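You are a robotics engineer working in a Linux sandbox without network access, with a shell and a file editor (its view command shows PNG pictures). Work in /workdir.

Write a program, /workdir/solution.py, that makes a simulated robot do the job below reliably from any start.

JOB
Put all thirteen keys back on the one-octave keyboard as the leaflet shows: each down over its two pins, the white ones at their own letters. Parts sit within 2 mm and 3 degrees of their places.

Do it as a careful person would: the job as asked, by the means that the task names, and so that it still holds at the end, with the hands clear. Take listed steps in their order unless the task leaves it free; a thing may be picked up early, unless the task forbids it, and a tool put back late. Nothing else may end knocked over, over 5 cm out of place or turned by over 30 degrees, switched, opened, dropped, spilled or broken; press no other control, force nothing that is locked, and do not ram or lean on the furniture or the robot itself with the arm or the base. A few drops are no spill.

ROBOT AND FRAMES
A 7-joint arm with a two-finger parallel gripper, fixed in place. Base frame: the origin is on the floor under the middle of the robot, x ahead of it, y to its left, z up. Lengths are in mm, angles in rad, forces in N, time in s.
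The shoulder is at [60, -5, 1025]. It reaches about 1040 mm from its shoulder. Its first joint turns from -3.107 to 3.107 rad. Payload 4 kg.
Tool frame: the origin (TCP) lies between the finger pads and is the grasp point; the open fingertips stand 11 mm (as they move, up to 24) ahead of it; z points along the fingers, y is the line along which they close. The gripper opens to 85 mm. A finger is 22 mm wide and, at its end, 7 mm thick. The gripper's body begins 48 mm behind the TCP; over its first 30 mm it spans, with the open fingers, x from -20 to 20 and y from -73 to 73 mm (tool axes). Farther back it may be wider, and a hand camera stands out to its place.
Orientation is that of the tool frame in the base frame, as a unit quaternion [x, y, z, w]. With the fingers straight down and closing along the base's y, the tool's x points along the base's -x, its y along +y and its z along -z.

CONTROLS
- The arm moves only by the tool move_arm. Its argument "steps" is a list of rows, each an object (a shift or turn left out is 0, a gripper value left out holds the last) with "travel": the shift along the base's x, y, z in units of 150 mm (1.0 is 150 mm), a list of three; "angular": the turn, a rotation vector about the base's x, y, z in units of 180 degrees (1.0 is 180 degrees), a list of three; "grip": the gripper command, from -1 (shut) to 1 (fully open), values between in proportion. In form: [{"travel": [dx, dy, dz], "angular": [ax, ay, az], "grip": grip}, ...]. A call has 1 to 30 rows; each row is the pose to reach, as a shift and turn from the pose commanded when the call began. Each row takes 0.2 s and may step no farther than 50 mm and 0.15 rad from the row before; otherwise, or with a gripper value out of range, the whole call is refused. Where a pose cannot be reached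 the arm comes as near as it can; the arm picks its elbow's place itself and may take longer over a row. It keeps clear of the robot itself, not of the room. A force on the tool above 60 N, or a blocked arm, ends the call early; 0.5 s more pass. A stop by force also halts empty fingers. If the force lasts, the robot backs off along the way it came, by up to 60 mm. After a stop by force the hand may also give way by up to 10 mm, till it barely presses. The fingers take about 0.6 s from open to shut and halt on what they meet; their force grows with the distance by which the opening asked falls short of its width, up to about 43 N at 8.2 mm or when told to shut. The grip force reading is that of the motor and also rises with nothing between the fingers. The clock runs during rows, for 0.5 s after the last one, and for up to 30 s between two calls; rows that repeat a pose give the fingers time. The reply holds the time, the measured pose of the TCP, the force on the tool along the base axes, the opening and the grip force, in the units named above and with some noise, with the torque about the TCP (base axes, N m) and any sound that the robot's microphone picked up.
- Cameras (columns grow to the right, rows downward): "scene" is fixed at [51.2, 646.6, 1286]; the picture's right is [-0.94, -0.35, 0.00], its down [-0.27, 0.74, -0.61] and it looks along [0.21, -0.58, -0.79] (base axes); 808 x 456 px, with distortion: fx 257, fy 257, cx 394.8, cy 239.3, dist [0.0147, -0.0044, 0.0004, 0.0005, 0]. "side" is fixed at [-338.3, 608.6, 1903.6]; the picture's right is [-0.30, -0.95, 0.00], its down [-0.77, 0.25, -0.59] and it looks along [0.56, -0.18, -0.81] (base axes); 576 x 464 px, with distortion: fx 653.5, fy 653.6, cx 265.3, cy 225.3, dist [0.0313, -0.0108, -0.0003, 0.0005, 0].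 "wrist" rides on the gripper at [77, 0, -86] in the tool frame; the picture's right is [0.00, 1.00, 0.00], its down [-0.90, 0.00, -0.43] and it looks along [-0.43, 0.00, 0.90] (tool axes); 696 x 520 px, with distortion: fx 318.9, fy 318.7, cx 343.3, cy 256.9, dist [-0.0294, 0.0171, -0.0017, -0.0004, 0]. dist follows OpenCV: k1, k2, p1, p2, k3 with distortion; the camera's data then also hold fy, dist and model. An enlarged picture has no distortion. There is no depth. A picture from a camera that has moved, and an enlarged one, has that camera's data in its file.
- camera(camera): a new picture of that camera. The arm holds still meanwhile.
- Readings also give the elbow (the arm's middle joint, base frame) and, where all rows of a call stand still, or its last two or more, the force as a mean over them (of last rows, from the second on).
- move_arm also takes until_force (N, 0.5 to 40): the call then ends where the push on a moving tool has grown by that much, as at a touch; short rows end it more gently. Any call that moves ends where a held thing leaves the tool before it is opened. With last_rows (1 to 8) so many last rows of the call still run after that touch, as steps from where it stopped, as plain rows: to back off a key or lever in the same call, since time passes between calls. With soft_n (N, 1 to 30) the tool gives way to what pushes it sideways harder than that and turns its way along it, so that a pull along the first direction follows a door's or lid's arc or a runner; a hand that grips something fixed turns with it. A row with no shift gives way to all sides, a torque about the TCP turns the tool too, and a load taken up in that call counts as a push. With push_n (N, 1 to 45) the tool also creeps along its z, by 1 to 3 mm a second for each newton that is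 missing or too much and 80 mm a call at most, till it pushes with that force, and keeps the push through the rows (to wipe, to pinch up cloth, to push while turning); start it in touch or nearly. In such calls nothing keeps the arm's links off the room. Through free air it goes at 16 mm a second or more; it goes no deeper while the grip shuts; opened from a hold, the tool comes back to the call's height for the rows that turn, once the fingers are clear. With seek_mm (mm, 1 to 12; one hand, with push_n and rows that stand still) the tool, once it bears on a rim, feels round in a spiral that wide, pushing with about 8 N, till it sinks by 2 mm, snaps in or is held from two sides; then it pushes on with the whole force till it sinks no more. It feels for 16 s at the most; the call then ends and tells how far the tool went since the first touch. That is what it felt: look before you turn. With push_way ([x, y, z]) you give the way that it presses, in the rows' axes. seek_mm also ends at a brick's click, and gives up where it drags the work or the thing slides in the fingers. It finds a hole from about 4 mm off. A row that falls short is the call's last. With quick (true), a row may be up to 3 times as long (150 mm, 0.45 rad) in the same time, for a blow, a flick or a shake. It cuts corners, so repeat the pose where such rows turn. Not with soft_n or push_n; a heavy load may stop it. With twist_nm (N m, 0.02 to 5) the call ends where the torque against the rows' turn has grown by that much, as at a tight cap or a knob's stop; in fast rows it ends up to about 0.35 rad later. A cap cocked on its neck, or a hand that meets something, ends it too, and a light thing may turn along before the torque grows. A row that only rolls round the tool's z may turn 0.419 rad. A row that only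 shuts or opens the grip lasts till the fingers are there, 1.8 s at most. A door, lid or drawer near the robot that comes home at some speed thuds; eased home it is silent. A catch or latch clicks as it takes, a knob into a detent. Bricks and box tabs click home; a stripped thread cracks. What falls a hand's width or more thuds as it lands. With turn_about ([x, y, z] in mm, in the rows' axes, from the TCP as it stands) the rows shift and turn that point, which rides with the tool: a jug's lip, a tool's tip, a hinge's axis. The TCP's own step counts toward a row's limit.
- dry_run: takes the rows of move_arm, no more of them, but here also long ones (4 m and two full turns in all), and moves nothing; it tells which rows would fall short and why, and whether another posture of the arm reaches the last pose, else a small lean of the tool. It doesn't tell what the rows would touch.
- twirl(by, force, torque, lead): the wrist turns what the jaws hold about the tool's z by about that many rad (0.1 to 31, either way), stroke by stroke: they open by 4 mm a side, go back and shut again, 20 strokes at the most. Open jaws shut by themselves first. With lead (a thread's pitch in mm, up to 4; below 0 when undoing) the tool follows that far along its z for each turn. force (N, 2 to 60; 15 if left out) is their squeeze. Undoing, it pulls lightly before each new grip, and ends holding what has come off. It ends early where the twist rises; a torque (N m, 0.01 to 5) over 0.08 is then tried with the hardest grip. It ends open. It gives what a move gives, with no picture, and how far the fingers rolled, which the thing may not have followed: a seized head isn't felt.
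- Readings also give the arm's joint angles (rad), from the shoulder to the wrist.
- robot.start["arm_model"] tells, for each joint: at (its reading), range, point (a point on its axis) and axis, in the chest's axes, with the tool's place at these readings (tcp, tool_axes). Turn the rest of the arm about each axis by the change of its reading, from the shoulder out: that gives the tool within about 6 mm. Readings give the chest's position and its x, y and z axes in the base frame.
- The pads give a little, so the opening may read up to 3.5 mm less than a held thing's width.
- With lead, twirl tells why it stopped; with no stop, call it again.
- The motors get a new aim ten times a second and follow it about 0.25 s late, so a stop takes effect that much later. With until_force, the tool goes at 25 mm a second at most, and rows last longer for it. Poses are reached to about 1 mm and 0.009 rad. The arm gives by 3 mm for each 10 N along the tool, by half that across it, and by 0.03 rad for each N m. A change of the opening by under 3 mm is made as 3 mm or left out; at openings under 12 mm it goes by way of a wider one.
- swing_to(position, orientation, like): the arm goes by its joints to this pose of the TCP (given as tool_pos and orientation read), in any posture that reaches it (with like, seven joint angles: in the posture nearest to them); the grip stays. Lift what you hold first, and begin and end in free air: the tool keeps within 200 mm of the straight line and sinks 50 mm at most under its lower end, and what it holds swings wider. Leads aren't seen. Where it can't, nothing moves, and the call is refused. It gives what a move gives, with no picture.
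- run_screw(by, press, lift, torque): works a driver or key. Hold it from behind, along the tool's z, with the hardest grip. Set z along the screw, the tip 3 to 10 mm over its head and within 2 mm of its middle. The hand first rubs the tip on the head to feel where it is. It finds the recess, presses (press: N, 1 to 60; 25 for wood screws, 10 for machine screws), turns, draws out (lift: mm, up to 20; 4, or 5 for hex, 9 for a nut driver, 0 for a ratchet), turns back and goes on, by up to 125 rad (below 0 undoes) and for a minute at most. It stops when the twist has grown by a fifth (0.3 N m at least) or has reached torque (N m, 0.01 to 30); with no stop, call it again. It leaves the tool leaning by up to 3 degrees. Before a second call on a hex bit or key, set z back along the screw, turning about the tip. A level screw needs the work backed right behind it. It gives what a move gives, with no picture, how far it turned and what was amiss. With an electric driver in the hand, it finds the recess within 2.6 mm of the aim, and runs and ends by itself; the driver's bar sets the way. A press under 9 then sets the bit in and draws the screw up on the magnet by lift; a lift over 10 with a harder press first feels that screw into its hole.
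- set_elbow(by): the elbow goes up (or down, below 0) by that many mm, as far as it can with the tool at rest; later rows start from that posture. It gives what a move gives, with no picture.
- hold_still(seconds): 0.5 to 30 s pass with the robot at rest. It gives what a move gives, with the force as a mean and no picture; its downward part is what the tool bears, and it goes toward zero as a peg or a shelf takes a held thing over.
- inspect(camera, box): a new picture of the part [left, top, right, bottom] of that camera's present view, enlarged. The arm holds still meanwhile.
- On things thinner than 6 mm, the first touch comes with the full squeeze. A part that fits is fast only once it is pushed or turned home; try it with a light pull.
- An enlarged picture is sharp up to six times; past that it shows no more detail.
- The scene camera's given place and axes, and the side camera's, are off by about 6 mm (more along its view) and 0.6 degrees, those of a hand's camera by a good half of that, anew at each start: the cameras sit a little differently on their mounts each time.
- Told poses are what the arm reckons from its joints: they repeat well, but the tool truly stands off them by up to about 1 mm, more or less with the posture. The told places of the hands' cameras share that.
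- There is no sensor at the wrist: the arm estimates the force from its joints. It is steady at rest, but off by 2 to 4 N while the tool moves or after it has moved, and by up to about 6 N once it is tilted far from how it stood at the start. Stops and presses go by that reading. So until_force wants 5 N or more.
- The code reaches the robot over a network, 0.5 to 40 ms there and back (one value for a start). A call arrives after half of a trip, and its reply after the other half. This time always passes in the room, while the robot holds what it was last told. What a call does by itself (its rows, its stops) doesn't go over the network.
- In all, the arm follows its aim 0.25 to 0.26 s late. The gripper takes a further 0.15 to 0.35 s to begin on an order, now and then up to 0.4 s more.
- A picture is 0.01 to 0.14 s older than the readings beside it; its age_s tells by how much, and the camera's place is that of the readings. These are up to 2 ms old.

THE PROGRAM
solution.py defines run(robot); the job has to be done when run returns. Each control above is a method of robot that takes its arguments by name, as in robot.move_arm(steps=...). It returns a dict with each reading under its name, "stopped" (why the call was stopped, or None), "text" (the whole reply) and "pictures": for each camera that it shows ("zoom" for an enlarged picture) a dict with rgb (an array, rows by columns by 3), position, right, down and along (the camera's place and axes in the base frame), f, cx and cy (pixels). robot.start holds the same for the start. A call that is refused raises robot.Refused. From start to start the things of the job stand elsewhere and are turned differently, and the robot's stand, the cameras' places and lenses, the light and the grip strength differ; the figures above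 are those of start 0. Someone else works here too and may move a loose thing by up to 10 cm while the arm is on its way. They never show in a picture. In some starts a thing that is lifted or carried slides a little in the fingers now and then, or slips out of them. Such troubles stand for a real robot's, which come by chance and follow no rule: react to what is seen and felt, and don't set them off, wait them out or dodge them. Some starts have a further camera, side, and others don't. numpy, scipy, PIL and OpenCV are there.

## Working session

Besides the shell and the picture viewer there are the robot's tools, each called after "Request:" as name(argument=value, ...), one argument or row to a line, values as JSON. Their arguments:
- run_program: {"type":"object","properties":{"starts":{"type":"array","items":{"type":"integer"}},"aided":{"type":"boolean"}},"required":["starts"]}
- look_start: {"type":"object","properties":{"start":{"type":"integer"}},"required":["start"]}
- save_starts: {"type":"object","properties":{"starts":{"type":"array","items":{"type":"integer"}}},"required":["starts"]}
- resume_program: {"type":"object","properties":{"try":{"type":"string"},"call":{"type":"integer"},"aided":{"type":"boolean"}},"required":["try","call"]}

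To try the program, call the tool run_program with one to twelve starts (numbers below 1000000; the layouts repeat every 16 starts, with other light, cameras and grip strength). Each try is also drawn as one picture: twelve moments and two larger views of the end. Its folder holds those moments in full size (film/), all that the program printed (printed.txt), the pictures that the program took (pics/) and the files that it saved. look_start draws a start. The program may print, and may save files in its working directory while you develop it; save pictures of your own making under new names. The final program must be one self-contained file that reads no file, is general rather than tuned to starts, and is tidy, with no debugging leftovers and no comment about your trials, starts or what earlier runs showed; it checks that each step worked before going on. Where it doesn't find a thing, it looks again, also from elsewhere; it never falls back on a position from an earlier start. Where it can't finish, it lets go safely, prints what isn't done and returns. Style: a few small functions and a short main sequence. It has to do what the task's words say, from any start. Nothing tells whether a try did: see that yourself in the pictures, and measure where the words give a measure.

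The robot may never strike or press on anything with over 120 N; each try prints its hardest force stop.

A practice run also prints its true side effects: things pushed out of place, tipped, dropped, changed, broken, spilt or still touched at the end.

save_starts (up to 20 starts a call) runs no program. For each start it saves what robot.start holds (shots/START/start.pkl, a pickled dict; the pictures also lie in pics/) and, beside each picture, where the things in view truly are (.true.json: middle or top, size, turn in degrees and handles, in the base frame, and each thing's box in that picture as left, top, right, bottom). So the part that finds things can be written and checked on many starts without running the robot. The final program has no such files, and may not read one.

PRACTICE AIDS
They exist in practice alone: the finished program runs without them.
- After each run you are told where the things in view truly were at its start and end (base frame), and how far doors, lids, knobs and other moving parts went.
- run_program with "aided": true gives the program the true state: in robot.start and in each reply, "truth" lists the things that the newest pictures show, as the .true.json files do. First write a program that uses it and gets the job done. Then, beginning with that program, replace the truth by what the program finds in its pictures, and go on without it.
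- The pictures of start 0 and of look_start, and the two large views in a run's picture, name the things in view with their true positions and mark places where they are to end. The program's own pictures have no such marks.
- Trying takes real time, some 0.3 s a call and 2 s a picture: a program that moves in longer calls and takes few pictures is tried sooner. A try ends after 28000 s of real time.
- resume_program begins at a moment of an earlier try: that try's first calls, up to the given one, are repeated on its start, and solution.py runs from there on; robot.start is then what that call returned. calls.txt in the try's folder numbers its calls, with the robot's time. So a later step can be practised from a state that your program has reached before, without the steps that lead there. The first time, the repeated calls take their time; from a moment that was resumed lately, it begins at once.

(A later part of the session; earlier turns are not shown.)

```bash
cd /workdir && cat src/a_parts.py src/b_vision.py
```

```text
"""Puts the thirteen keys back on the one-octave keyboard, in the leaflet's order.

Parts are located by fitting their edges to the hand camera's pictures.
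Poses are 4 x 4 matrices; lengths are in mm and angles in rad.
"""
from contextlib import suppress
from dataclasses import dataclass
from functools import lru_cache, partial
from itertools import cycle, product
from statistics import median_low

import cv2
import numpy as np
from numpy.linalg import inv, norm
from scipy.optimize import least_squares
from scipy.spatial import ConvexHull
from scipy.spatial.transform import Rotation

X, Y, Z = np.eye(3)


# ---------------------------------------------------------------- poses

def pose(shift=(0, 0, 0), turn=(0, 0, 0)):
    out = np.eye(4)
    out[:3, :3] = Rotation.from_rotvec(turn).as_matrix()
    out[:3, 3] = shift
    return out


def turn_about(point, turn):
    return pose(point, turn) @ pose(-point)


def apply(at, points):
    return np.asarray(points) @ at[:3, :3].T + at[:3, 3]


def offset(a, b):
    """The shift and turn from pose a to pose b, in a's axes."""
    step = inv(a) @ b
    return np.r_[step[:3, 3], Rotation.from_matrix(step[:3, :3]).as_rotvec()]


def unit(v):
    return v / np.maximum(norm(v, axis=-1, keepdims=True), 1e-9)


def wrap(angle):
    return (angle + np.pi) % (2 * np.pi) - np.pi


def bearing(v):
    return np.arctan2(v[1], v[0])


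def levelled(at, height):
    return pose((*at[:2, 3], height), (bearing(at[:3, 1]) - np.pi / 2) * Z)


def swing(a, b):
    """The shortest turn from direction a to direction b."""
    axis = np.cross(a, b)
    return unit(axis) * np.arctan2(norm(axis), a @ b)


# ---------------------------------------------------------------- the parts' shapes

# The chassis frame: origin under its middle, x from low to high notes, y toward the letters.
BED = 20.0
NOTES = ("C", "C#", "D", "D#", "E", "F", "F#", "G", "G#", "A", "A#", "B", "high C")
WHITES = [note for note in NOTES if "#" not in note]
BLACKS = [note for note in NOTES if "#" in note]
TAIL_X = dict(zip(NOTES, (-86.75, -72.75, -58.75, -44.75, -30.75, -16.82, -3.38,
                          10.06, 23.5, 36.94, 50.38, 63.82, 82.25)))
HEAD_X = dict(zip(WHITES, (np.arange(8) - 3.5) * 23.5))
TAIL_WIDTH = dict(zip(WHITES, (13.3, 13.3, 13.3, 12.15, 12.15, 12.15, 12.15, 22.3)))
PIN_TIPS = [*((x, 40, 36) for x in TAIL_X.values()), *((x, -63, 30.5) for x in HEAD_X.values()),
            *((TAIL_X[note], -18, 30.5) for note in BLACKS)]
LETTER_HUE = dict(zip(WHITES, (0, 24, 52, 118, 182, 224, 282, 0)))

# A point on an edge: its direction, the normals and tones of the faces to its left and right,
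# and, for the outline of a pin, the pin's radius.
EDGE = np.dtype([("at", float, 3), ("along", float, 3), ("faces", float, (2, 3)),
                 ("tones", float, 2), ("radius", float)])


@dataclass(eq=False)
class Shape:
    edges: np.ndarray
    solids: list  # convex pieces, as the planes that bound them


def solid(points):
    return np.unique(ConvexHull(np.array(list(points))).equations.round(6), axis=0)


def block(xs, ys, zs):
    return solid(product(xs, ys, zs))


def moved(solids, at):
    back = inv(at)
    return [planes @ back for planes in solids]


def distances(points, solids):
    """For each point, a lower bound on its distance from the nearest solid; below 0 inside one."""
    return np.min([(points @ planes[:, :3].T + planes[:, 3]).max(axis=-1) for planes in solids], axis=0, initial=np.inf)


def line(a, b, faces, tones, radius=0.0):
    a, b = np.array(a, float), np.array(b, float)
    count = int(1.8 * np.sqrt(max(norm(b - a) - 1.5, 0)))
    return np.array([(a + (b - a) * (i + 1) / (count + 1), unit(b - a), faces, tones, radius)
                     for i in range(count)], EDGE)


def ring(centre, radius, tones, count, slants=(0, 0)):
    """A level circle; slants are the angles by which the faces inside and outside it lean outward."""
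    spokes = [np.cos(a) * X + np.sin(a) * Y for a in np.arange(count) * 2 * np.pi / count]
    return np.array([(centre + radius * s, np.cross(Z, s), [np.cos(a) * Z + np.sin(a) * s for a in slants], tones, 0)
                     for s in spokes], EDGE)


def pin(x, y, top):
    foot, shoulder, dull = (x, y, BED), (x, y, top - 4), (-2, -2)
    return np.concatenate([line(foot, shoulder, (Z, Z), (0, -2), -1.96), line(foot, shoulder, (Z, Z), (-2, 0), 1.96),
                           ring(foot, 1.96, dull, 8, (np.pi / 2, np.pi)), ring(shoulder, 1.96, dull, 8, (1.2, np.pi / 2)),
                           ring((x, y, top), 0.5, dull, 8, (0, 1.2))])


def prism(foot, top, tone):
    """The edges between two level outlines that run anticlockwise."""
    count = len(foot)
    walls = [unit(np.cross(foot[(i + 1) % count] - foot[i], top[i] - foot[i])) for i in range(count)]
    edges = []
    for i, wall in enumerate(walls):
        j = (i + 1) % count
        edges += [line(top[i], top[j], (Z, wall), tone), line(foot[i], foot[j], (wall, -Z), tone)]
        if wall.any() and walls[i - 1].any():
            edges.append(line(foot[i], top[i], (walls[i - 1], wall), tone))
    return np.concatenate(edges)


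def oblong(x0, x1, y0, y1, z):
    return np.array([(x0, y0, z), (x1, y0, z), (x1, y1, z), (x0, y1, z)], float)


def chassis_shapes():
    """The chassis by its rounded outline, and by its sharp marks: letter discs and pins."""
    frame = [(-124.5, 124.5, 54.5, 91.5, 33.5), (-124.5, -96, -91.5, 54, 23.5), (96, 124.5, -91.5, 54, 23.5)]
    solids = [block(b[:2], b[2:4], (0, b[4])) for b in frame] + [block((-96, 96), (-90, 55), (0, BED))]
    outline = [prism(oblong(*b[:4], 0), oblong(*b), 0) for b in frame]
    marks = [ring((x, 72, 34.6), 7.5, (1, 0), 24) for x in HEAD_X.values()]
    marks += [pin(*tip) for tip in PIN_TIPS]
    return Shape(np.concatenate(outline), solids), Shape(np.concatenate(marks), solids)


def white_shape(note):
    head, tail, top = HEAD_X[note] - TAIL_X[note], TAIL_WIDTH[note] / 2, 8.9
    left, right = head - 11.15, head + 11.15
    plan = np.array([(left, -69.9), (right, -69.9), (right, -20), (tail, -20),
                     (tail, 69.9), (-tail, 69.9), (-tail, -20), (left, -20)]).round(1)
    edges = [prism(np.c_[plan, [-top] * 8], np.c_[plan, [top] * 8], 1),
             ring((head, -53, 9.25), 7.5, (0, 1), 24), ring((0, 58.05, top), 2.27, (0, 1), 16)]
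    return Shape(np.concatenate(edges), [block((left, right), (-69.9, -20), (-top, top)),
                                         block((-tail, tail), (-69.9, 69.9), (-top, top))])


def black_shape():
    foot, waist = oblong(-5.6, 5.6, -43.9, 43.9, -14.9), oblong(-5.6, 5.6, -43.9, 43.9, 3.9)
    cap, crown = oblong(-5.6, 5.6, -43.9, 22, 3.9), oblong(-4.6, 4.6, -37.7, 21.6, 14.9)
    upper = prism(cap, crown, -1)
    edges = [prism(foot, waist, -1), upper[upper["at"][:, 2] > 4], ring((0, 32, 3.9), 2.3, (-2, -1), 16)]
    edges = np.concatenate(edges)
    seam = (abs(edges["at"][:, 2] - 3.9) < 0.01) & (abs(edges["at"][:, 1] + 11) < 32.8)
    return Shape(edges[~seam], [solid([*foot, *waist]), solid([*(cap - Z), *crown])])


def fingertip_shape():
    """The open fingers' tips in the tool frame, as the hand camera sees them."""
    edges = []
    for side in (1, -1):
        corners = [(11, 49, 11), (11, 43, 11)], [(8, 42.5, 11), (-8, 42.5, 11)], [(-11, 42.5, 8), (-11, 42.5, -20)]
        edges += [line(*(np.array(ends) * (1, side, 1) + (0.55, -0.1, -0.5))[::side], (-Z, -Z), (-1, 0)) for ends in corners]
    return Shape(np.concatenate(edges), [])


def tip_ahead(opening):
    """How far the fingertips stand ahead of the TCP; they swing on an arc."""
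    return np.sqrt(57.0 ** 2 - (opening / 2 - 6) ** 2) - 32.8


def gripper_solids(opening):
    tip, pad = tip_ahead(opening), opening / 2
    solids = [block((-20, 20), (-75, 75), (-80, -50))]
    for side in (1, -1):
        solids.append(block((-12, 12.5), (side * (pad - 0.6), side * (pad + 15)), (tip - 39, tip + 1)))
        solids.append(block((-19, 19), (side * (pad + 1), side * 75), (-80, tip - 46)))
        solids.append(block((-13, 13), (side * (pad + 1), side * (pad + 25)), (tip - 50, tip - 30)))
    return solids


def hand_points(opening):
    """Points on the fingers, the gripper's body and the camera, in the tool frame."""
    pads = product(np.linspace(-11, 11, 7), (0, 3.5, 7), (0, 5, 10, 20, 30, 40))
    ribs = product(np.linspace(-7.5, 7.5, 5), (10, 12.6), (4, 10, 20, 30, 40))
    fingers = [(x, side * (opening / 2 + out), tip_ahead(opening) - back) for x, out, back in (*pads, *ribs) for side in (1, -1)]
    return np.array([*fingers, *product((-20, 20), np.linspace(-73, 73, 9), [-48]),
                     *product((-40, 60, 100), np.linspace(-45, 45, 5), [-78])])


OUTLINE, MARKS = chassis_shapes()
PINS = [block((x - 2, x + 2), (y - 2, y + 2), (BED, top)) for x, y, top in PIN_TIPS]
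FINGERTIPS = fingertip_shape()
BLACK_KEY = black_shape()
SHAPE = {note: white_shape(note) if note in WHITES else BLACK_KEY for note in NOTES}
# A key's frame lies in the middle of its shank; HALF is half the shank's size.
HALF = {note: np.array((TAIL_WIDTH[note] / 2, 70, 9) if note in WHITES else (5.75, 44, 15)) for note in NOTES}
SEAT = {note: pose((TAIL_X[note], 52 - HALF[note][1], BED + HALF[note][2])) for note in NOTES}


@lru_cache
def keyboard_shape(*notes):
    """The chassis' marks together with the keys of those notes, in their seats."""
    edges, solids = [MARKS.edges], list(MARKS.solids)
    for note in notes:
        edges.append(SHAPE[note].edges.copy())
        edges[-1]["at"] += SEAT[note][:3, 3]
        solids += moved(SHAPE[note].solids, SEAT[note])
    return Shape(np.concatenate(edges), solids)


@dataclass(eq=False)
class Key:
    """A key, and how well its last picture bears its pose out. Any black key does for any black note."""
    note: str
    at: np.ndarray
    score: float = 0.0
    view: object = None

    @property
    def points(self):
        return apply(self.at, SHAPE[self.note].edges["at"])

    @property
    def solids(self):
        return moved(SHAPE[self.note].solids, self.at)

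    @property
    def stands(self):
        return abs(self.at[2, 1]) > 0.85

    def seen_from(self, frame):
        return Key(self.note, inv(frame) @ self.at, self.score)


# ---------------------------------------------------------------- seeing

CHANCE = np.random.default_rng(0)
# The freedom of a fit: how far a pose may be off along and about its own axes.
LEVEL = (20, 20, 20, 0.003, 0.003, 0.1)
FLAT = (8, 8, 0.15, 0.001, 0.001, 0.1)
TUMBLED = (8, 8, 8, 0.14, 0.5, 0.14)
GRAZING = 0.12  # glossy faces seen more flatly than this only mirror their background


class View:
    """A picture without distortion, with its camera's pose and the solids that block its sight."""

    def __init__(self, picture, at=None, blinds=()):
        self.f, self.centre = picture["f"], np.array([picture["cx"], picture["cy"]])
        self.lens = np.array([[self.f, 0, picture["cx"]], [0, self.f, picture["cy"]], [0, 0, 1]])
        rgb = np.ascontiguousarray(picture["rgb"])
        if picture.get("dist") is not None:
            rgb = cv2.undistort(rgb, self.lens, np.array(picture["dist"], float))
        self.rgb = cv2.GaussianBlur(rgb.astype(np.float32), (0, 0), 0.7)
        self.size = np.array(rgb.shape[1::-1])
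        axes = Rotation.from_matrix(np.c_[picture["right"], picture["down"], picture["along"]])
        self.at = pose(picture["position"], axes.as_rotvec()) if at is None else at
        self.blinds = list(blinds)

    def scale(self, at):
        return self.f / norm(self.at[:3, 3] - at[:3, 3])

    def pixels(self, points):
        seen = apply(inv(self.at), points)
        return seen[..., :2] / np.maximum(seen[..., 2:], 1) * self.f + self.centre

    def shows(self, points, solids=()):
        pixels = self.pixels(points)
        shown = ((pixels > 4) & (pixels < self.size - 5)).all(axis=1)
        for planes in [*self.blinds, *solids]:
            height = points @ planes[:, :3].T + planes[:, 3] + 0.2
            climb = (self.at[:3, 3] - points) @ planes[:, :3].T + 1e-9
            crossing = -height / climb
            shown &= np.where(climb < 0, crossing, 0).max(axis=1) >= np.where(climb > 0, crossing, 1).min(axis=1)
        return shown

    def colours(self, pixels, quality=cv2.INTER_CUBIC):
        return cv2.remap(self.rgb, pixels.astype(np.float32), None, quality, borderMode=cv2.BORDER_REPLICATE)


def edges_in_sight(view, shape, at, solids):
    """The edge points that the view shows, with their normals in the picture, the change in
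    lightness to be expected along these, and how far they move along them with the pose."""
    edges, eye = shape.edges, apply(inv(at), view.at[:3, 3])
    sight = unit(eye - edges["at"])
    right = np.cross(edges["along"], sight)
    points = edges["at"] + unit(right) * edges["radius"][:, None]
    facing = (edges["faces"] * sight[:, None]).sum(axis=2) > GRAZING
    light = facing * (edges["tones"] + 0.5 * (edges["faces"] @ at[2, :3]) * (edges["tones"] != 0))
    dull_crease = facing.all(axis=1) & (edges["tones"] < -1).all(axis=1)
    used = facing.any(axis=1) & ~dull_crease & (norm(right, axis=1) > 0.45)
    used &= view.shows(apply(at, points), [*moved(shape.solids, at), *solids])
    points, rises = points[used], np.round(2 * (light[used, 1] - light[used, 0]))
    pixels = view.pixels(apply(at, points))
    flow = np.stack([view.pixels(apply(at, points + 0.01 * axis)) - pixels for axis in (X, Y, Z)], axis=2) / 0.01
    normals = unit(np.einsum("nij,nj->ni", flow, edges["along"][used]))[:, ::-1] * (-1, 1)
    pull = np.einsum("ni,nij->nj", normals, flow)
    return points, normals, rises, np.c_[pull, np.cross(points, pull)]


def nearest_steps(view, pixels, normals, rises, span):
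    """How far along each normal the likeliest step in colour lies, and how clear it is from 0 to 1."""
    ticks = np.arange(-np.ceil(span) - 1, np.ceil(span) + 1.1, 0.5)
    across = pixels[:, None] + ticks[:, None] * normals[:, None]
    aside = (normals[:, ::-1] * (1.5, -1.5))[:, None]
    profile = sum(view.colours(across + k * aside) for k in (-1, 0, 1)) / 3
    slope = profile[:, 2:] - profile[:, :-2]
    steep = norm(slope, axis=2)
    before, here, after = steep[:, :-2], steep[:, 1:-1], steep[:, 2:]
    contrast = here * ((here >= before) & (here > after)) / (norm(profile[:, 2:-2], axis=2) + 40)
    expected = np.where(slope[:, 1:-1].sum(axis=2) * rises[:, None] < 0, 0.25, 1)
    best = np.arange(len(pixels)), (contrast * expected * np.exp(-(ticks[2:-2] / span) ** 2)).argmax(axis=1)
    fine = 0.25 * (before - after)[best] / np.minimum((before - 2 * here + after)[best], -1e-6)
    return ticks[2:-2][best[1]] + fine.clip(-0.5, 0.5), ((contrast[best] - 0.015) / 0.03).clip(0, 1)


def match_edges(view, shape, at, span, solids):
    points, normals, rises, slopes = edges_in_sight(view, shape, at, solids)
    if not len(points):
        return rises, rises, slopes
    return *nearest_steps(view, view.pixels(apply(at, points)), normals, rises, span), slopes


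def fit(views, shape, guess, error, freedom, solids=()):
    """Refines a pose that is up to error mm off.

    Returns the pose and the share of the edges in sight that most of the pictures bear out.
    """
    at, stiffness = guess, 1 / np.square(freedom)
    scales = [view.scale(guess) for view in views]
    for reach in error * np.array([1, 1, 0.6, 0.35, 0.2, 0.1, 0]):
        spans = [max(reach * scale, 2.5) for scale in scales]
        matches = [match_edges(view, shape, at, span, solids) for view, span in zip(views, spans)]
        misses, weights, slopes = map(np.concatenate, zip(*matches))
        counts = [len(match[0]) for match in matches]
        if min(counts) < 25:
            return guess, 0.0
        step, drift = np.zeros(6), offset(guess, at)
        for slack in max(spans) * np.array([1, 0.5, 0.25, 0.15, 0.15]):
            trust = weights / (slack ** 2 + (misses - slopes @ step) ** 2) / 4
            step = np.linalg.solve((slopes.T * trust) @ slopes + np.diag(stiffness),
                                   (slopes.T * trust) @ misses - stiffness * drift)
        at = at @ pose(step[:3], step[3:])
    support = weights * (abs(misses - slopes @ step) < max(0.7, 0.45 * max(scales)))
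    return at, median_low(part.mean() for part in np.split(support, np.cumsum(counts)[:-1]))


def slide_onto(view, shape, guess, solids=()):
    """Of many level shifts and turns of the guess, the one that puts most edges on steps in colour."""
    points, normals, rises, _ = (part[::2] for part in edges_in_sight(view, shape, guess, solids))
    if len(points) < 12:
        return guess
    shifts = np.array(list(product(np.linspace(-12, 12, 11), np.linspace(-12, 12, 11), [0])))
    turned = [turn_about(guess[:3, 3], turn * Z) @ guess for turn in np.linspace(-0.18, 0.18, 9)]
    pixels = view.pixels(np.concatenate([apply(at, points) + shifts[:, None] for at in turned]))
    left, right = (view.colours(pixels + side * view.scale(guess) * normals, cv2.INTER_LINEAR) for side in (-1.6, 1.6))
    step = (right - left) / (right + left + 40)
    support = np.tanh(2 * abs(step).sum(axis=2)) * (step.sum(axis=2) * rises >= 0)
    turn, shift = divmod(support.mean(axis=1).argmax(), len(shifts))
    return pose(shifts[shift]) @ turned[turn]


def best_spots(view, feature, height, inside, outside, cell, turns, count):
    """Level poses at which a feature is high in the inside boxes and low in the outside ones.

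    Boxes are (x, y, width, length) on the plane at that height. Returns (contrast, pose), best first.
    """
    eye, look = view.at[:3, 3], view.at[:3, :3] @ inv(view.lens) @ (*view.size / 2, 1)
    half = int(min(1.15 * view.size[0] / 2 / view.f * (eye[2] - height), 900) / cell)
    middle = eye + look * (height - eye[2]) / min(look[2], -0.5)
    grid = np.array([[cell, 0, -half * cell], [0, cell, -half * cell], [0, 0, 0], [0, 0, 1]])
    found = []
    for turn in turns:
        plane = pose((*middle[:2], height), turn * Z)
        plan = cv2.warpPerspective(feature, view.lens @ (inv(view.at) @ plane @ grid)[:3], (2 * half, 2 * half),
                                   flags=cv2.INTER_LINEAR | cv2.WARP_INVERSE_MAP, borderMode=cv2.BORDER_REPLICATE)
        high, low = ([np.roll(cv2.blur(plan, (int(w / cell) | 1, int(l / cell) | 1)),
                              (-round(y / cell), -round(x / cell)), (0, 1)) for x, y, w, l in boxes]
                     for boxes in (inside, outside))
        contrast = 0.7 * (np.min(high, 0) - np.max(low, 0)) + 0.3 * (np.mean(high, 0) - np.mean(low, 0))
        rows, columns = np.nonzero((contrast == cv2.dilate(contrast, np.ones((9, 9)))) & (contrast > 0.05))
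        points = apply(plane, np.c_[columns - half, rows - half, 0 * rows] * cell)
        shown = view.shows(points)
        found += [(value, point, turn) for value, point in zip(contrast[rows, columns][shown], points[shown])]
    spots = []
    for value, point, turn in sorted(found, key=lambda spot: -spot[0]):
        if len(spots) < count and all(norm(point - at[:3, 3]) > 25 for _, at in spots):
            spots.append((value, pose(point, turn * Z)))
    return spots


def spot_chassis(view, heights):
    """The best match for the chassis' red frame, as (contrast, rough pose)."""
    red, green, blue = np.log(view.rgb + 10).transpose(2, 0, 1)
    redness = (2.5 * (red - green - abs(green - blue))).clip(0, 1)
    inside = [(-110, -20, 22, 135), (110, -20, 22, 135), (-70, 73, 105, 32), (70, 73, 105, 32)]
    outside = [(0, -25, 165, 120), (-142, 0, 20, 180), (142, 0, 20, 180), (0, 112, 240, 20), (0, -108, 240, 20)]
    spots = [spot for height in heights if height < view.at[2, 3] - 150
             for spot in best_spots(view, redness, height + 25, inside, outside, 7, np.arange(48) * np.pi / 24, 1)]
    contrast, at = max(spots, key=lambda spot: spot[0], default=(0, np.eye(4)))
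    return contrast, at @ pose(-25 * Z)


def key_colour(view, note):
    """High where a picture is light, for a white key, or dark and without colour, for a black one."""
    least, most = view.rgb.min(axis=2), view.rgb.max(axis=2)
    return np.log(least + most + 20) if note in WHITES else -np.log(3 * most - 2 * least + 20)


def changes(view, earlier, plane):
    """High where a picture differs from an earlier one that was taken from about the same place."""
    corners = apply(plane, oblong(-100, 100, -100, 100, 0))
    warp = cv2.getPerspectiveTransform(*(one.pixels(corners).astype(np.float32) for one in (earlier, view)))
    before = cv2.warpPerspective(earlier.rgb, warp, view.size.tolist(), borderMode=cv2.BORDER_REPLICATE)
    ratio = np.log((view.rgb + 20) / (before + 20))
    changed = (8 * abs(ratio - np.median(ratio, axis=(0, 1))).max(axis=2) - 0.5).clip(0, 1)
    return cv2.morphologyEx(cv2.medianBlur(changed, 3), cv2.MORPH_CLOSE, np.ones((15, 15)))


def spot_bars(view, feature, note, height, count):
    """Rough poses of bars of that key's size in which a feature is high."""
    long = HALF[note][1]
    inside = [(0, y * long, 9, 0.38 * long) for y in np.linspace(-0.76, 0.76, 5)]
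    outside = [(x, 0, 6, 1.8 * long) for x in (-24, 24)] + [(0, y, 12, 6) for y in (-long - 12, long + 12)]
    return [at for _, at in best_spots(view, feature, height, inside, outside, 2, np.arange(36) * np.pi / 36, count)]


def wrong_letter(view, note, at):
    """From 0 to 1: how far the colour of a white key's letter disc is from that note's; half if it faces away."""
    if unit(view.at[:3, 3] - at[:3, 3]) @ at[:3, 2] < 0.4:
        return 0.5
    spots = apply(at, ring((HEAD_X[note] - TAIL_X[note], -53, 9.25), 6.2, (0, 0), 16)["at"])
    spots = spots[view.shows(spots, moved(SHAPE[note].solids, at))]
    if len(spots) < 8:
        return 0.0
    colour = np.median(view.colours(view.pixels(spots)[None]), axis=1, keepdims=True) / 255
    hue, saturation, _ = cv2.cvtColor(colour, cv2.COLOR_RGB2HSV)[0, 0]
    return 1.0 if saturation < 0.15 else min(abs(wrap(np.radians(hue - LETTER_HUE[note]))), 1.0)


def seen_through(key, shape, at):
    """The share of a shape's edges that a key ought to hide, but that its picture shows all the same."""
    view, points, scale = key.view, apply(at, shape.edges["at"]), key.view.scale(key.at)
    behind = view.shows(points) & ~view.shows(points, [planes + (0, 0, 0, 1.2) for planes in key.solids])
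    misses, weights, _ = match_edges(view, Shape(shape.edges[behind], shape.solids), at, max(scale, 2.5), [])
    return np.sum(weights * (abs(misses) < max(0.6 * scale, 0.7))) / (len(misses) + 3)


def fit_key(views, guess, error, freedom, solids=()):
    at, score = fit(views, SHAPE[guess.note], guess.at, error, freedom, solids)
    if guess.note in WHITES:
        score -= 0.25 * wrong_letter(views[-1], guess.note, at)
    return Key(guess.note, at, score, views[-1])


def ranked(keys):
    return sorted(keys, key=lambda key: -key.score)


def best(keys, margin=0.0):
    """The first of the keys that fits as well as any, give or take the margin."""
    keys = list(keys)
    return next(key for key in keys if key.score >= ranked(keys)[0].score - margin)


def hunt(measure, guesses, effort):
    """Fits a key from each guess and then, until one fits well, from half turns and chance variations of the best fits."""
    keys = [measure(guess, 4) for guess in guesses]
    for count in (16, 8, 4, 2, 2):
        leader = best(keys)
        keys += [measure(Key(leader.note, leader.at @ pose(turn=np.pi * axis)), 3) for axis in (X, Y, Z)]
        keys = ranked(keys)[:count]
        if keys[0].score > 0.8:
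            break
        for i in np.arange(effort) % len(keys):
            varied = keys[i].at @ pose(*np.split(CHANCE.normal(0, TUMBLED) / 2, 2))
            keys[i] = best([keys[i], measure(Key(keys[i].note, varied), 2)])
    return best(keys)
```

```bash
cd /workdir && cat src/c_arm.py src/d_bench.py
```

```text
# ---------------------------------------------------------------- moving

WIDE_OPEN = 85.0
FROM_ABOVE = pose(turn=np.pi * unit(X + Y))  # the tool over a key: closing across it, the camera over its tail


class Trouble(Exception):
    """A step did not work."""


class Missing(Trouble):
    """A key was not found in a search of the whole bench."""


class Arm:
    def __init__(self, robot):
        self.robot = robot
        self.state = self.at_rest = robot.start
        model = robot.start["arm_model"]
        shoulder, elbow, wrist = np.array(model["point"])[[1, 3, 5]]
        self.shoulder = shoulder + robot.start["chest position"]
        self.span = norm(elbow - shoulder) + norm(wrist - elbow)
        self.wrist = -norm(model["tcp"] - wrist) * Z
        self.camera = View(robot.start["pictures"]["wrist"])
        self.camera.at = inv(self.tool) @ self.camera.at
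        self.aim, self.readings = self.tool, 1  # the commanded pose, averaged from so many readings
        self.load = None  # the key in the fingers, in the tool frame

    @property
    def tool(self):
        return pose(self.state["tool_pos"], Rotation.from_quat(self.state["orientation"]).as_rotvec())

    @property
    def opening(self):
        return self.state["gripper_width"]

    @property
    def contorted(self):
        """Whether the shoulder or the wrist is bent over backward."""
        joints = self.state["joint angles"]
        return abs(joints[0] - bearing(self.outward(self.tool[:3, 3]))) > 1.3 and joints[1] < 0 or joints[5] < 0

    @property
    def load_solids(self):
        return moved(self.load.solids, self.tool) if self.load else []

    def holding_at(self, at):
        """The tool pose that brings the held key to that pose."""
        return at @ inv(self.load.at)

    def outward(self, point):
        return unit((point - self.shoulder) * (1, 1, 0))

    def stretch(self, tool):
        return norm(apply(tool, self.wrist) - self.shoulder) / self.span

    def reaches(self, tool):
        return self.stretch(tool) < 0.98

    def at_ease(self, tool):
        """Whether the arm works well at that pose: a slanting tool has to point outward, at a middling stretch."""
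        if tool[2, 2] < -0.9:
            return self.reaches(tool)
        return tool[:3, 2] @ self.outward(tool[:3, 3]) > -0.1 and 0.43 < self.stretch(tool) < 0.85

    def leaned(self, tool):
        """That pose, leaning about the fingertips as far as it takes to be in reach."""
        tips = apply(tool, 24 * Z)
        for lean in np.arange(0, 0.7, 0.02):
            leaning = turn_about(tips, lean * np.cross(self.outward(tips), Z)) @ tool
            if self.reaches(leaning):
                break
        return leaning

    def path(self, goal, pace):
        """Tool poses along a straight line, rolling the way that the last joint allows."""
        start = self.aim
        lean = swing(start[:3, 2], goal[:3, 2])
        roll = offset(pose(turn=lean) @ start, goal)[5]
        sweep = wrap(bearing(self.outward(goal[:3, 3])) - bearing(self.outward(start[:3, 3])))
        last_joint = self.state["joint angles"][6] - roll - sweep
        if abs(last_joint) > 3.3:
            roll += 2 * np.pi * np.sign(last_joint)
        shift = goal[:3, 3] - start[:3, 3]
        count = int(max(norm(shift) / pace, np.hypot(norm(lean), roll) / 0.14)) + 1
        return [pose(shift * t) @ turn_about(start[:3, 3], lean * t) @ start @ pose(turn=roll * t * Z)
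                for t in np.arange(1, count + 1) / count]

    def move(self, goal, pace=35, **options):
        """Goes to a tool pose by rows of that length; false if the arm was stopped or fell short."""
        for _ in range(0, len(self.path(goal, pace)), 26):
            part = self.path(goal, pace)[:29]
            rows = [{"travel": ((at[:3, 3] - self.aim[:3, 3]) / 150).tolist(),
                     "angular": (self.aim[:3, :3] @ offset(self.aim, at)[3:] / np.pi).tolist()} for at in part]
            self.state = self.robot.move_arm(steps=rows + rows[-1:], **options)
            miss = offset(part[-1], self.tool)
            self.readings = min(self.readings + 1, 5) if norm(miss[:3]) < 1.8 and not self.state["stopped"] else 1
            self.aim = part[-1] @ pose(*np.split(miss / self.readings, 2))
            if self.load and self.opening < 6:
                raise Trouble("it slipped out of the fingers")
            if self.state["stopped"] or norm(miss[:3]) > 5 or norm(miss[3:]) > 0.04:
                return False
        return True

    def unwind(self):
        """Swings into a plain posture with the elbow up, high over the place where the hand began."""
        perch = np.r_[self.robot.start["tool_pos"][:2], self.shoulder[2] + 100]
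        self.move(self.leaned(pose(max(perch[2] - 120 - self.aim[2, 3], 0) * Z) @ self.aim))
        self.move(pose(perch - self.aim[:3, 3]) @ self.aim)
        if norm(self.tool[:3, 3] - perch) < 80:
            turn = bearing(self.outward(perch))
            with suppress(self.robot.Refused):
                self.state = self.robot.swing_to(position=perch.tolist(), orientation=[np.cos(turn / 2), np.sin(turn / 2), 0, 0],
                                                 like=[turn, 0.3, 0, 1.4, 0, 1.45, 0])
                self.aim, self.readings = self.tool, 1

    def grip(self, opening):
        self.state = self.robot.move_arm(steps=[{"grip": min(2 * opening / WIDE_OPEN - 1, 1)}] * 3)

    def look(self, points=None):
        """A picture from the hand camera once the arm has settled, enlarged round the given points."""
        if self.state is not self.at_rest:
            self.state = self.at_rest = self.robot.hold_still(seconds=0.5)
        low, high = np.zeros(2), self.camera.size
        if points is not None:
            pixels = self.camera.pixels(apply(inv(self.tool), points)).clip(low, high)
            size = high * np.clip(((np.ptp(pixels, axis=0) + 40) / high).max(), 0.25, 1)
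            low = ((pixels.min(axis=0) + pixels.max(axis=0) - size) / 2).clip(0, high - size)
            high = low + size
        reply = self.robot.inspect(camera="wrist", box=[int(v) for v in (*low, *high)])
        return View(reply["pictures"]["zoom"], self.tool @ self.camera.at, moved(gripper_solids(self.opening), self.tool))

    def over(self, point, distance, heading=0.0, lean=0.24):
        """The tool pose that shows a point from above; at heading 0 the camera is on the tool's far side."""
        out = self.outward(point)
        tool = pose(turn=lean * np.cross(out, Z)) @ pose(turn=(bearing(out) + heading) * Z) @ pose(turn=np.pi * X)
        tool[:3, 3] = point - apply(tool @ self.camera.at, distance * unit(Z - 0.22 * Y))
        while not self.reaches(pose(10 * out) @ tool) and norm((tool[:3, 3] - self.shoulder)[:2]) > 400:
            tool[:3, 3] -= 10 * out
        return tool


# ---------------------------------------------------------------- knowing where things are

MAT_THICKNESS = 6.0
# Where to look for keys: aside of and beyond the chassis, as seen from the robot, and the camera's heading.
STATIONS = ((-270, -60, 0), (-270, 90, 0), (270, -60, 0), (270, 90, 0), (420, -90, 0.7), (170, 0, -1.2),
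            (0, -80, 0), (0, 60, 0), (-170, 0, 1.2), (-420, -90, -0.7))


class Bench:
    """The chassis, the notes seated in it and the loose keys, as last seen."""

    def __init__(self, arm):
        self.arm, self.chassis = arm, None
        self.seated, self.loose = [], []
        self.footprints = []  # points of the things that have lain on the mat
        self.lost = None  # a key that has gone astray, as last known
        self.earlier = None  # the last picture of the keyboard in good order
        self.tour = cycle(STATIONS)

    @property
    def mat(self):
        return self.chassis[2, 3]

    @property
    def keyboard(self):
        return Shape(MARKS.edges, keyboard_shape(*self.seated).solids)

    @property
    def to_do(self):
        return [note for note in WHITES + BLACKS if note not in self.seated]

    def off_keyboard(self, at):
        """How far a pose lies beside the chassis; below 0 over it."""
        return (abs(offset(self.chassis, at)[:2]) - (125, 92)).max()

    def seat(self, note):
        return Key(note, self.chassis @ SEAT[note])

    def solids(self, near, pins=False):
        solids = moved(self.keyboard.solids + PINS * pins, self.chassis) + [s for key in self.loose for s in key.solids]
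        table = np.array([[0, 0, 1, MAT_THICKNESS + 2 - self.mat]])
        return [table] + [planes for planes in solids if distances(near[:3, 3], [planes]) < (180 if pins else 100)]

    def room(self, tool, opening):
        """How far the hand would be from the nearest thing."""
        return distances(apply(tool, hand_points(opening)), self.solids(tool, pins=True)).min()

    def lacking(self, notes):
        """Those of the notes for which no key is seated or known."""
        spare, lacking = [SHAPE[key.note] for key in self.loose], []
        for note in (note for note in notes if note not in self.seated):
            if SHAPE[note] in spare:
                spare.remove(SHAPE[note])
            else:
                lacking.append(note)
        return lacking

    def travel(self, goal, keys=()):
        """Goes up, across and down, so that the hand and its load pass over all that is known and those keys."""
        arm = self.arm
        points = np.r_[hand_points(20), arm.load.points] if arm.load else hand_points(20)
        tops = [key.points[:, 2].max() for key in [*keys, *self.loose, *map(self.seat, self.seated)]]
        for attempt in range(3):
            cruise = max([self.mat + 42, *tops]) + 15 - min((points @ at[2, :3]).min() for at in arm.path(goal, 35))
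            way = [pose((cruise - at[2, 3]) * Z) @ at for at in (arm.aim, goal) if at[2, 3] < cruise - 4]
            if all(arm.move(arm.leaned(at)) for at in [*way, goal]):
                return
            if attempt or arm.state["stopped"]:
                arm.unwind()
        raise Trouble("the arm was held up on its way")

    def sight_chassis(self, view, guess, tilt=0.003):
        rough, _ = fit([view], OUTLINE, slide_onto(view, OUTLINE, guess), 8, LEVEL)
        keyboard, hidden = self.keyboard, self.arm.load_solids
        return fit([view], keyboard, slide_onto(view, keyboard, rough, hidden), 3, (20, 20, 20, tilt, tilt, 0.1), hidden)

    def find_chassis(self, pictures):
        """Looks closely wherever the pictures suggest the chassis, and then all round the robot."""
        arm, known = self.arm, self.chassis is not None
        heights = [self.mat] if known else np.arange(600, 951, 30)
        spots = sorted((spot_chassis(View(picture), heights) for picture in pictures), key=lambda spot: -spot[0])
        leads = [self.chassis[:3, 3]] if known else []
        leads += [at[:3, 3] for contrast, at in spots if contrast > 0.38]
        leads += [apply(pose((*arm.shoulder[:2], 800), turn * Z), 520 * X) for turn in (0, 0.6, 1.2, 0.3, -0.6, -1.2)]
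        for lead in leads:
            (self.travel if known else arm.move)(arm.over(lead, 380))
            view = arm.look()
            _, guess = spot_chassis(view, heights)
            if not known:
                _, guess = spot_chassis(view, guess[2, 3] + np.arange(-20, 21, 10))
            at, score = self.sight_chassis(view, guess)
            if score > 0.6:
                self.chassis = levelled(at, self.mat if known else at[2, 3])
                return
        raise Trouble("the chassis is not to be seen")

    def chassis_in_place(self, view):
        """Checks the chassis in a close picture; if it has been moved, finds it again."""
        at, score = fit([view], self.keyboard, self.chassis, 3, (3, 3, 1, 0.003, 0.003, 0.02), self.arm.load_solids)
        if score > 0.6:
            self.chassis = levelled(at, self.mat)
        else:
            self.find_chassis(self.arm.robot.camera(camera="scene")["pictures"].values())
        return score > 0.6

    def calibrate(self):
        """Finds how the hand camera truly sits, from its own fingertips and the chassis seen from several sides."""
        arm, sightings, own_views = self.arm, [], []
        for distance, heading, lean in ((235, 1.5, 0.25), (250, 0, 0), (290, 0, 0.4), (250, -0.7, 0.1), (235, -1.5, 0.25)):
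            self.travel(arm.over(apply(self.chassis, 25 * Z), distance, heading, lean))
            view = arm.look()
            at, score = self.sight_chassis(view, self.chassis, tilt=0.1)
            if score > 0.65:
                sightings.append((arm.tool, inv(view.at) @ at))
            view.at, view.blinds = arm.camera.at, []
            own_views.append(view)
        tips, score = fit(own_views, FINGERTIPS, np.eye(4), 8, (8, 8, 8, 1e-4, 1e-4, 0.03))
        corners, pads = oblong(-90, 90, -60, 70, 30), [(8, 45, 6), (8, -45, 6)]

        def poses(x):
            return arm.camera.at @ pose(x[:3], x[3:6]), self.chassis @ pose(x[6:9], x[9] * Z)

        def misfit(x):
            mount, chassis = poses(x)
            gaps = [apply(tool @ mount @ seen, corners) - apply(chassis, corners) for tool, seen in sightings]
            squint = unit(apply(inv(mount), pads)) - unit(apply(inv(arm.camera.at) @ tips, pads))
            return np.r_[np.ravel(gaps), 650 * (score > 0.6) * squint.ravel()]

        result = least_squares(misfit, np.zeros(10))
        good = len(sightings) >= 4 and result.fun.std() < 1
        if good:
            arm.camera.at, self.chassis = poses(result.x)
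        return good

    def resting(self, spot, note):
        """The pose of the underside of a key-long bar that has come to rest at that spot."""
        along, heights = np.linspace(-1, 1, 36) * HALF[note][1], np.arange(0, 60, 2)
        lattice = np.array(list(product((-4, 0, 4), along, heights))).reshape(3, len(along), -1, 3)
        base = levelled(spot, self.mat)
        ground = (heights * (distances(apply(base, lattice), self.solids(base, pins=True)) < 0.5)).max(axis=(0, 2))
        height, pitch = min(((ground - along * np.tan(pitch)).max(), pitch) for pitch in np.linspace(-0.5, 0.5, 21))
        return base @ pose(height * Z, pitch * X)

    def guesses(self, spot, notes, faces):
        """The ways in which keys for these notes might lie at a spot, with any of so many faces up."""
        rest = self.resting(spot, notes[0])
        turns = [pose(turn=turn * Z) @ pose(turn=2 * np.pi * face / faces * Y) for turn in (0, np.pi) for face in range(faces)]
        return [Key(note, rest @ pose(abs(turn[2, :3]) @ HALF[note] * Z) @ turn) for note, turn in product(notes, turns)]

    def measure(self, views, guess, error, freedom=TUMBLED):
        """Fits a loose key to pictures. It can neither lie inside another thing nor let the keyboard show through."""
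        solids = self.solids(guess.at)
        key = fit_key(views, guess, error, freedom, solids)
        key.score -= 1.5 * max(seen_through(key, keyboard_shape(*self.seated), self.chassis) - 0.15, 0)
        key.score -= 0.1 * max(-3 - distances(key.points, solids).min(), 0)
        return key

    def recognise(self, view, guesses):
        """The best fit to the picture from these rough guesses."""
        solids = self.solids(guesses[0].at)
        slid = [Key(guess.note, slide_onto(view, SHAPE[guess.note], guess.at, solids)) for guess in guesses]
        return best(self.measure([view], guess, 4) for guess in slid)

    def laid_flat(self, view, guess):
        """The best fit to the picture of a key that lies flat on the mat or on the table."""
        heights = self.mat + HALF[guess.note][2] - np.array([0, MAT_THICKNESS])
        return best(self.measure([view], Key(guess.note, levelled(guess.at, height)), 4, FLAT) for height in heights)

    def add(self, key):
        self.loose.append(key)
        if abs(key.at[2, 1]) < 0.035 and abs(key.at[2, 3] - HALF[key.note][2] - self.mat) < 3:
            self.footprints.extend(key.points)

    def places(self, note, attitude):
        """Many chance ways for a key in that attitude to rest on the mat, clear of other things."""
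        points = np.array([*apply(self.chassis, OUTLINE.edges["at"]), *self.footprints])
        area = [solid([*(points - 200 * Z), *(points + 200 * Z)])]
        spots = CHANCE.uniform(points.min(axis=0), points.max(axis=0), (5000, 3))
        spots[:, 2] = self.mat + 10
        things = [*moved(MARKS.solids, self.chassis), *(planes for key in self.loose for planes in key.solids)]
        room = np.minimum(distances(spots, things), -distances(spots, area)).clip(max=20)
        spots[:, 2] = self.mat - Key(note, attitude).points[:, 2].min()
        return [Key(note, pose(spot, CHANCE.uniform(-np.pi, np.pi) * Z) @ attitude) for spot in spots[room.argsort()[-400:]]]

    def scan(self, view, colour, faces):
        """Adds the lacking keys of one colour that are plain to see beside the keyboard; returns doubtful ones."""
        def kinds():
            return self.lacking(colour)[:None if colour is WHITES else 1]

        def wanted(at):
            unclaimed = all(distances(at[:3, 3], key.solids) > 4 for key in self.loose)
            return kinds() and unclaimed and self.off_keyboard(at) > 0 and unit(view.at[:3, 3] - at[:3, 3])[2] > 0.7

        spots = filter(wanted, spot_bars(view, key_colour(view, colour[0]), colour[0], self.mat + 14, 25))
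        rough = [self.recognise(view, self.guesses(spot, kinds()[:1] + kinds()[1:][-1:], faces)) for spot in spots]
        doubtful = []
        for key in ranked(rough)[:6]:
            if key.score > 0.35 and wanted(key.at):
                key = self.recognise(self.arm.look(key.points), self.guesses(key.at, kinds(), faces))
                if key.score > 0.8:
                    self.add(key)
                elif key.score > 0.45:
                    doubtful.append(key)
        return doubtful

    def second_look(self, key):
        """Fits a doubtful key anew, together with a picture from elsewhere."""
        arm, centre = self.arm, key.at[:3, 3]
        aside = 110 * np.cross(Z, arm.outward(centre))
        self.travel(arm.over(centre + aside * np.sign(aside @ (centre - key.view.at[:3, 3])), 380))
        views = [key.view, arm.look(key.points)]
        return hunt(partial(self.measure, views), [key, *self.guesses(key.at, [key.note], 4)], 12)

    def look_for(self, colour):
        """Looks for lacking keys from where the hand is, however they lie; returns those that stay doubtful."""
        doubtful = []
        for key in ranked(self.scan(self.arm.look(), colour, faces=4)):
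            if SHAPE[key.note] in map(SHAPE.get, self.lacking(colour)) and distances(key.at[:3, 3], self.solids(key.at)) > 2:
                key = self.second_look(key)
                (self.add if key.score > 0.65 else doubtful.append)(key)
        return doubtful

    def over_keyboard(self, x):
        """A tool pose that shows the whole keyboard, so far aside of its middle."""
        return self.chassis @ pose((x, -10, 140)) @ FROM_ABOVE

    def search_keyboard(self, note):
        """Looks for a key that has fallen on the keyboard, where its picture has changed."""
        arm = self.arm
        self.travel(self.earlier.at @ inv(arm.camera.at))
        view = arm.look()
        changed = changes(view, self.earlier, pose(35 * Z) @ self.chassis)
        spots = [at for at in spot_bars(view, changed, note, self.mat + 42, 4) if self.off_keyboard(at) < 15]
        if not spots:
            return
        region = apply(spots[0], oblong(-25, 25, -1.1, 1.1, 0) * (1, HALF[note][1], 1))
        views = [arm.look(region)]
        here, there = (offset(self.chassis, at)[0] for at in (view.at, spots[0]))
        self.travel(self.over_keyboard(here + np.sign(there - here) * max(abs(there - here) + 30, 120)))
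        views.append(arm.look(region))

        def measure(guess, error):
            key = self.measure(views, guess, error)
            columns, rows = view.pixels(key.points).clip(0, view.size - 1).astype(int).T
            key.score -= max(0.7 - changed[rows, columns].mean(), 0)
            return key

        key = hunt(measure, self.guesses(spots[0], [note], 8), 96)
        if key.score > 0.35:
            self.add(key)

    def go_to_station(self):
        aside, beyond, heading = next(self.tour)
        out = self.arm.outward(self.chassis[:3, 3])
        self.travel(self.arm.over(self.chassis[:3, 3] + aside * np.cross(Z, out) + beyond * out, 360, heading))

    def survey(self):
        self.travel(self.over_keyboard(65))
        self.earlier = self.arm.look()
        for _ in range(4):
            self.go_to_station()
            view = self.arm.look()
            for colour in (WHITES, BLACKS):
                self.scan(view, colour, faces=1)

    def find(self, note):
        """A loose key for that note, the nearest to the keyboard; searches while one of its kind is lacking."""
        colour, kind = (WHITES, [note]) if note in WHITES else (BLACKS, BLACKS)
        lost, self.lost, doubtful = self.lost, None, []
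        if lost and lost.score > 0.6:
            self.add(lost)
        if self.lacking(kind) and lost:
            self.travel(self.arm.over(levelled(lost.at, self.mat)[:3, 3], 340), [lost])
            doubtful += self.look_for(colour)
        if self.lacking(kind) and (not lost or self.off_keyboard(lost.at) < 90):
            self.search_keyboard(note)
        for _ in STATIONS:
            if self.lacking(kind):
                self.go_to_station()
                doubtful += self.look_for(colour)
        doubtful = [key for key in doubtful if SHAPE[key.note] is SHAPE[note] and key.score > 0.4]
        if self.lacking([note]) and doubtful:
            self.add(best(doubtful))
        keys = [key for key in self.loose if SHAPE[key.note] is SHAPE[note]]
        if not keys:
            raise Missing("no key for it is to be seen")
        return min(keys, key=lambda key: self.off_keyboard(key.at) + 500 * key.at[2, 2])
```

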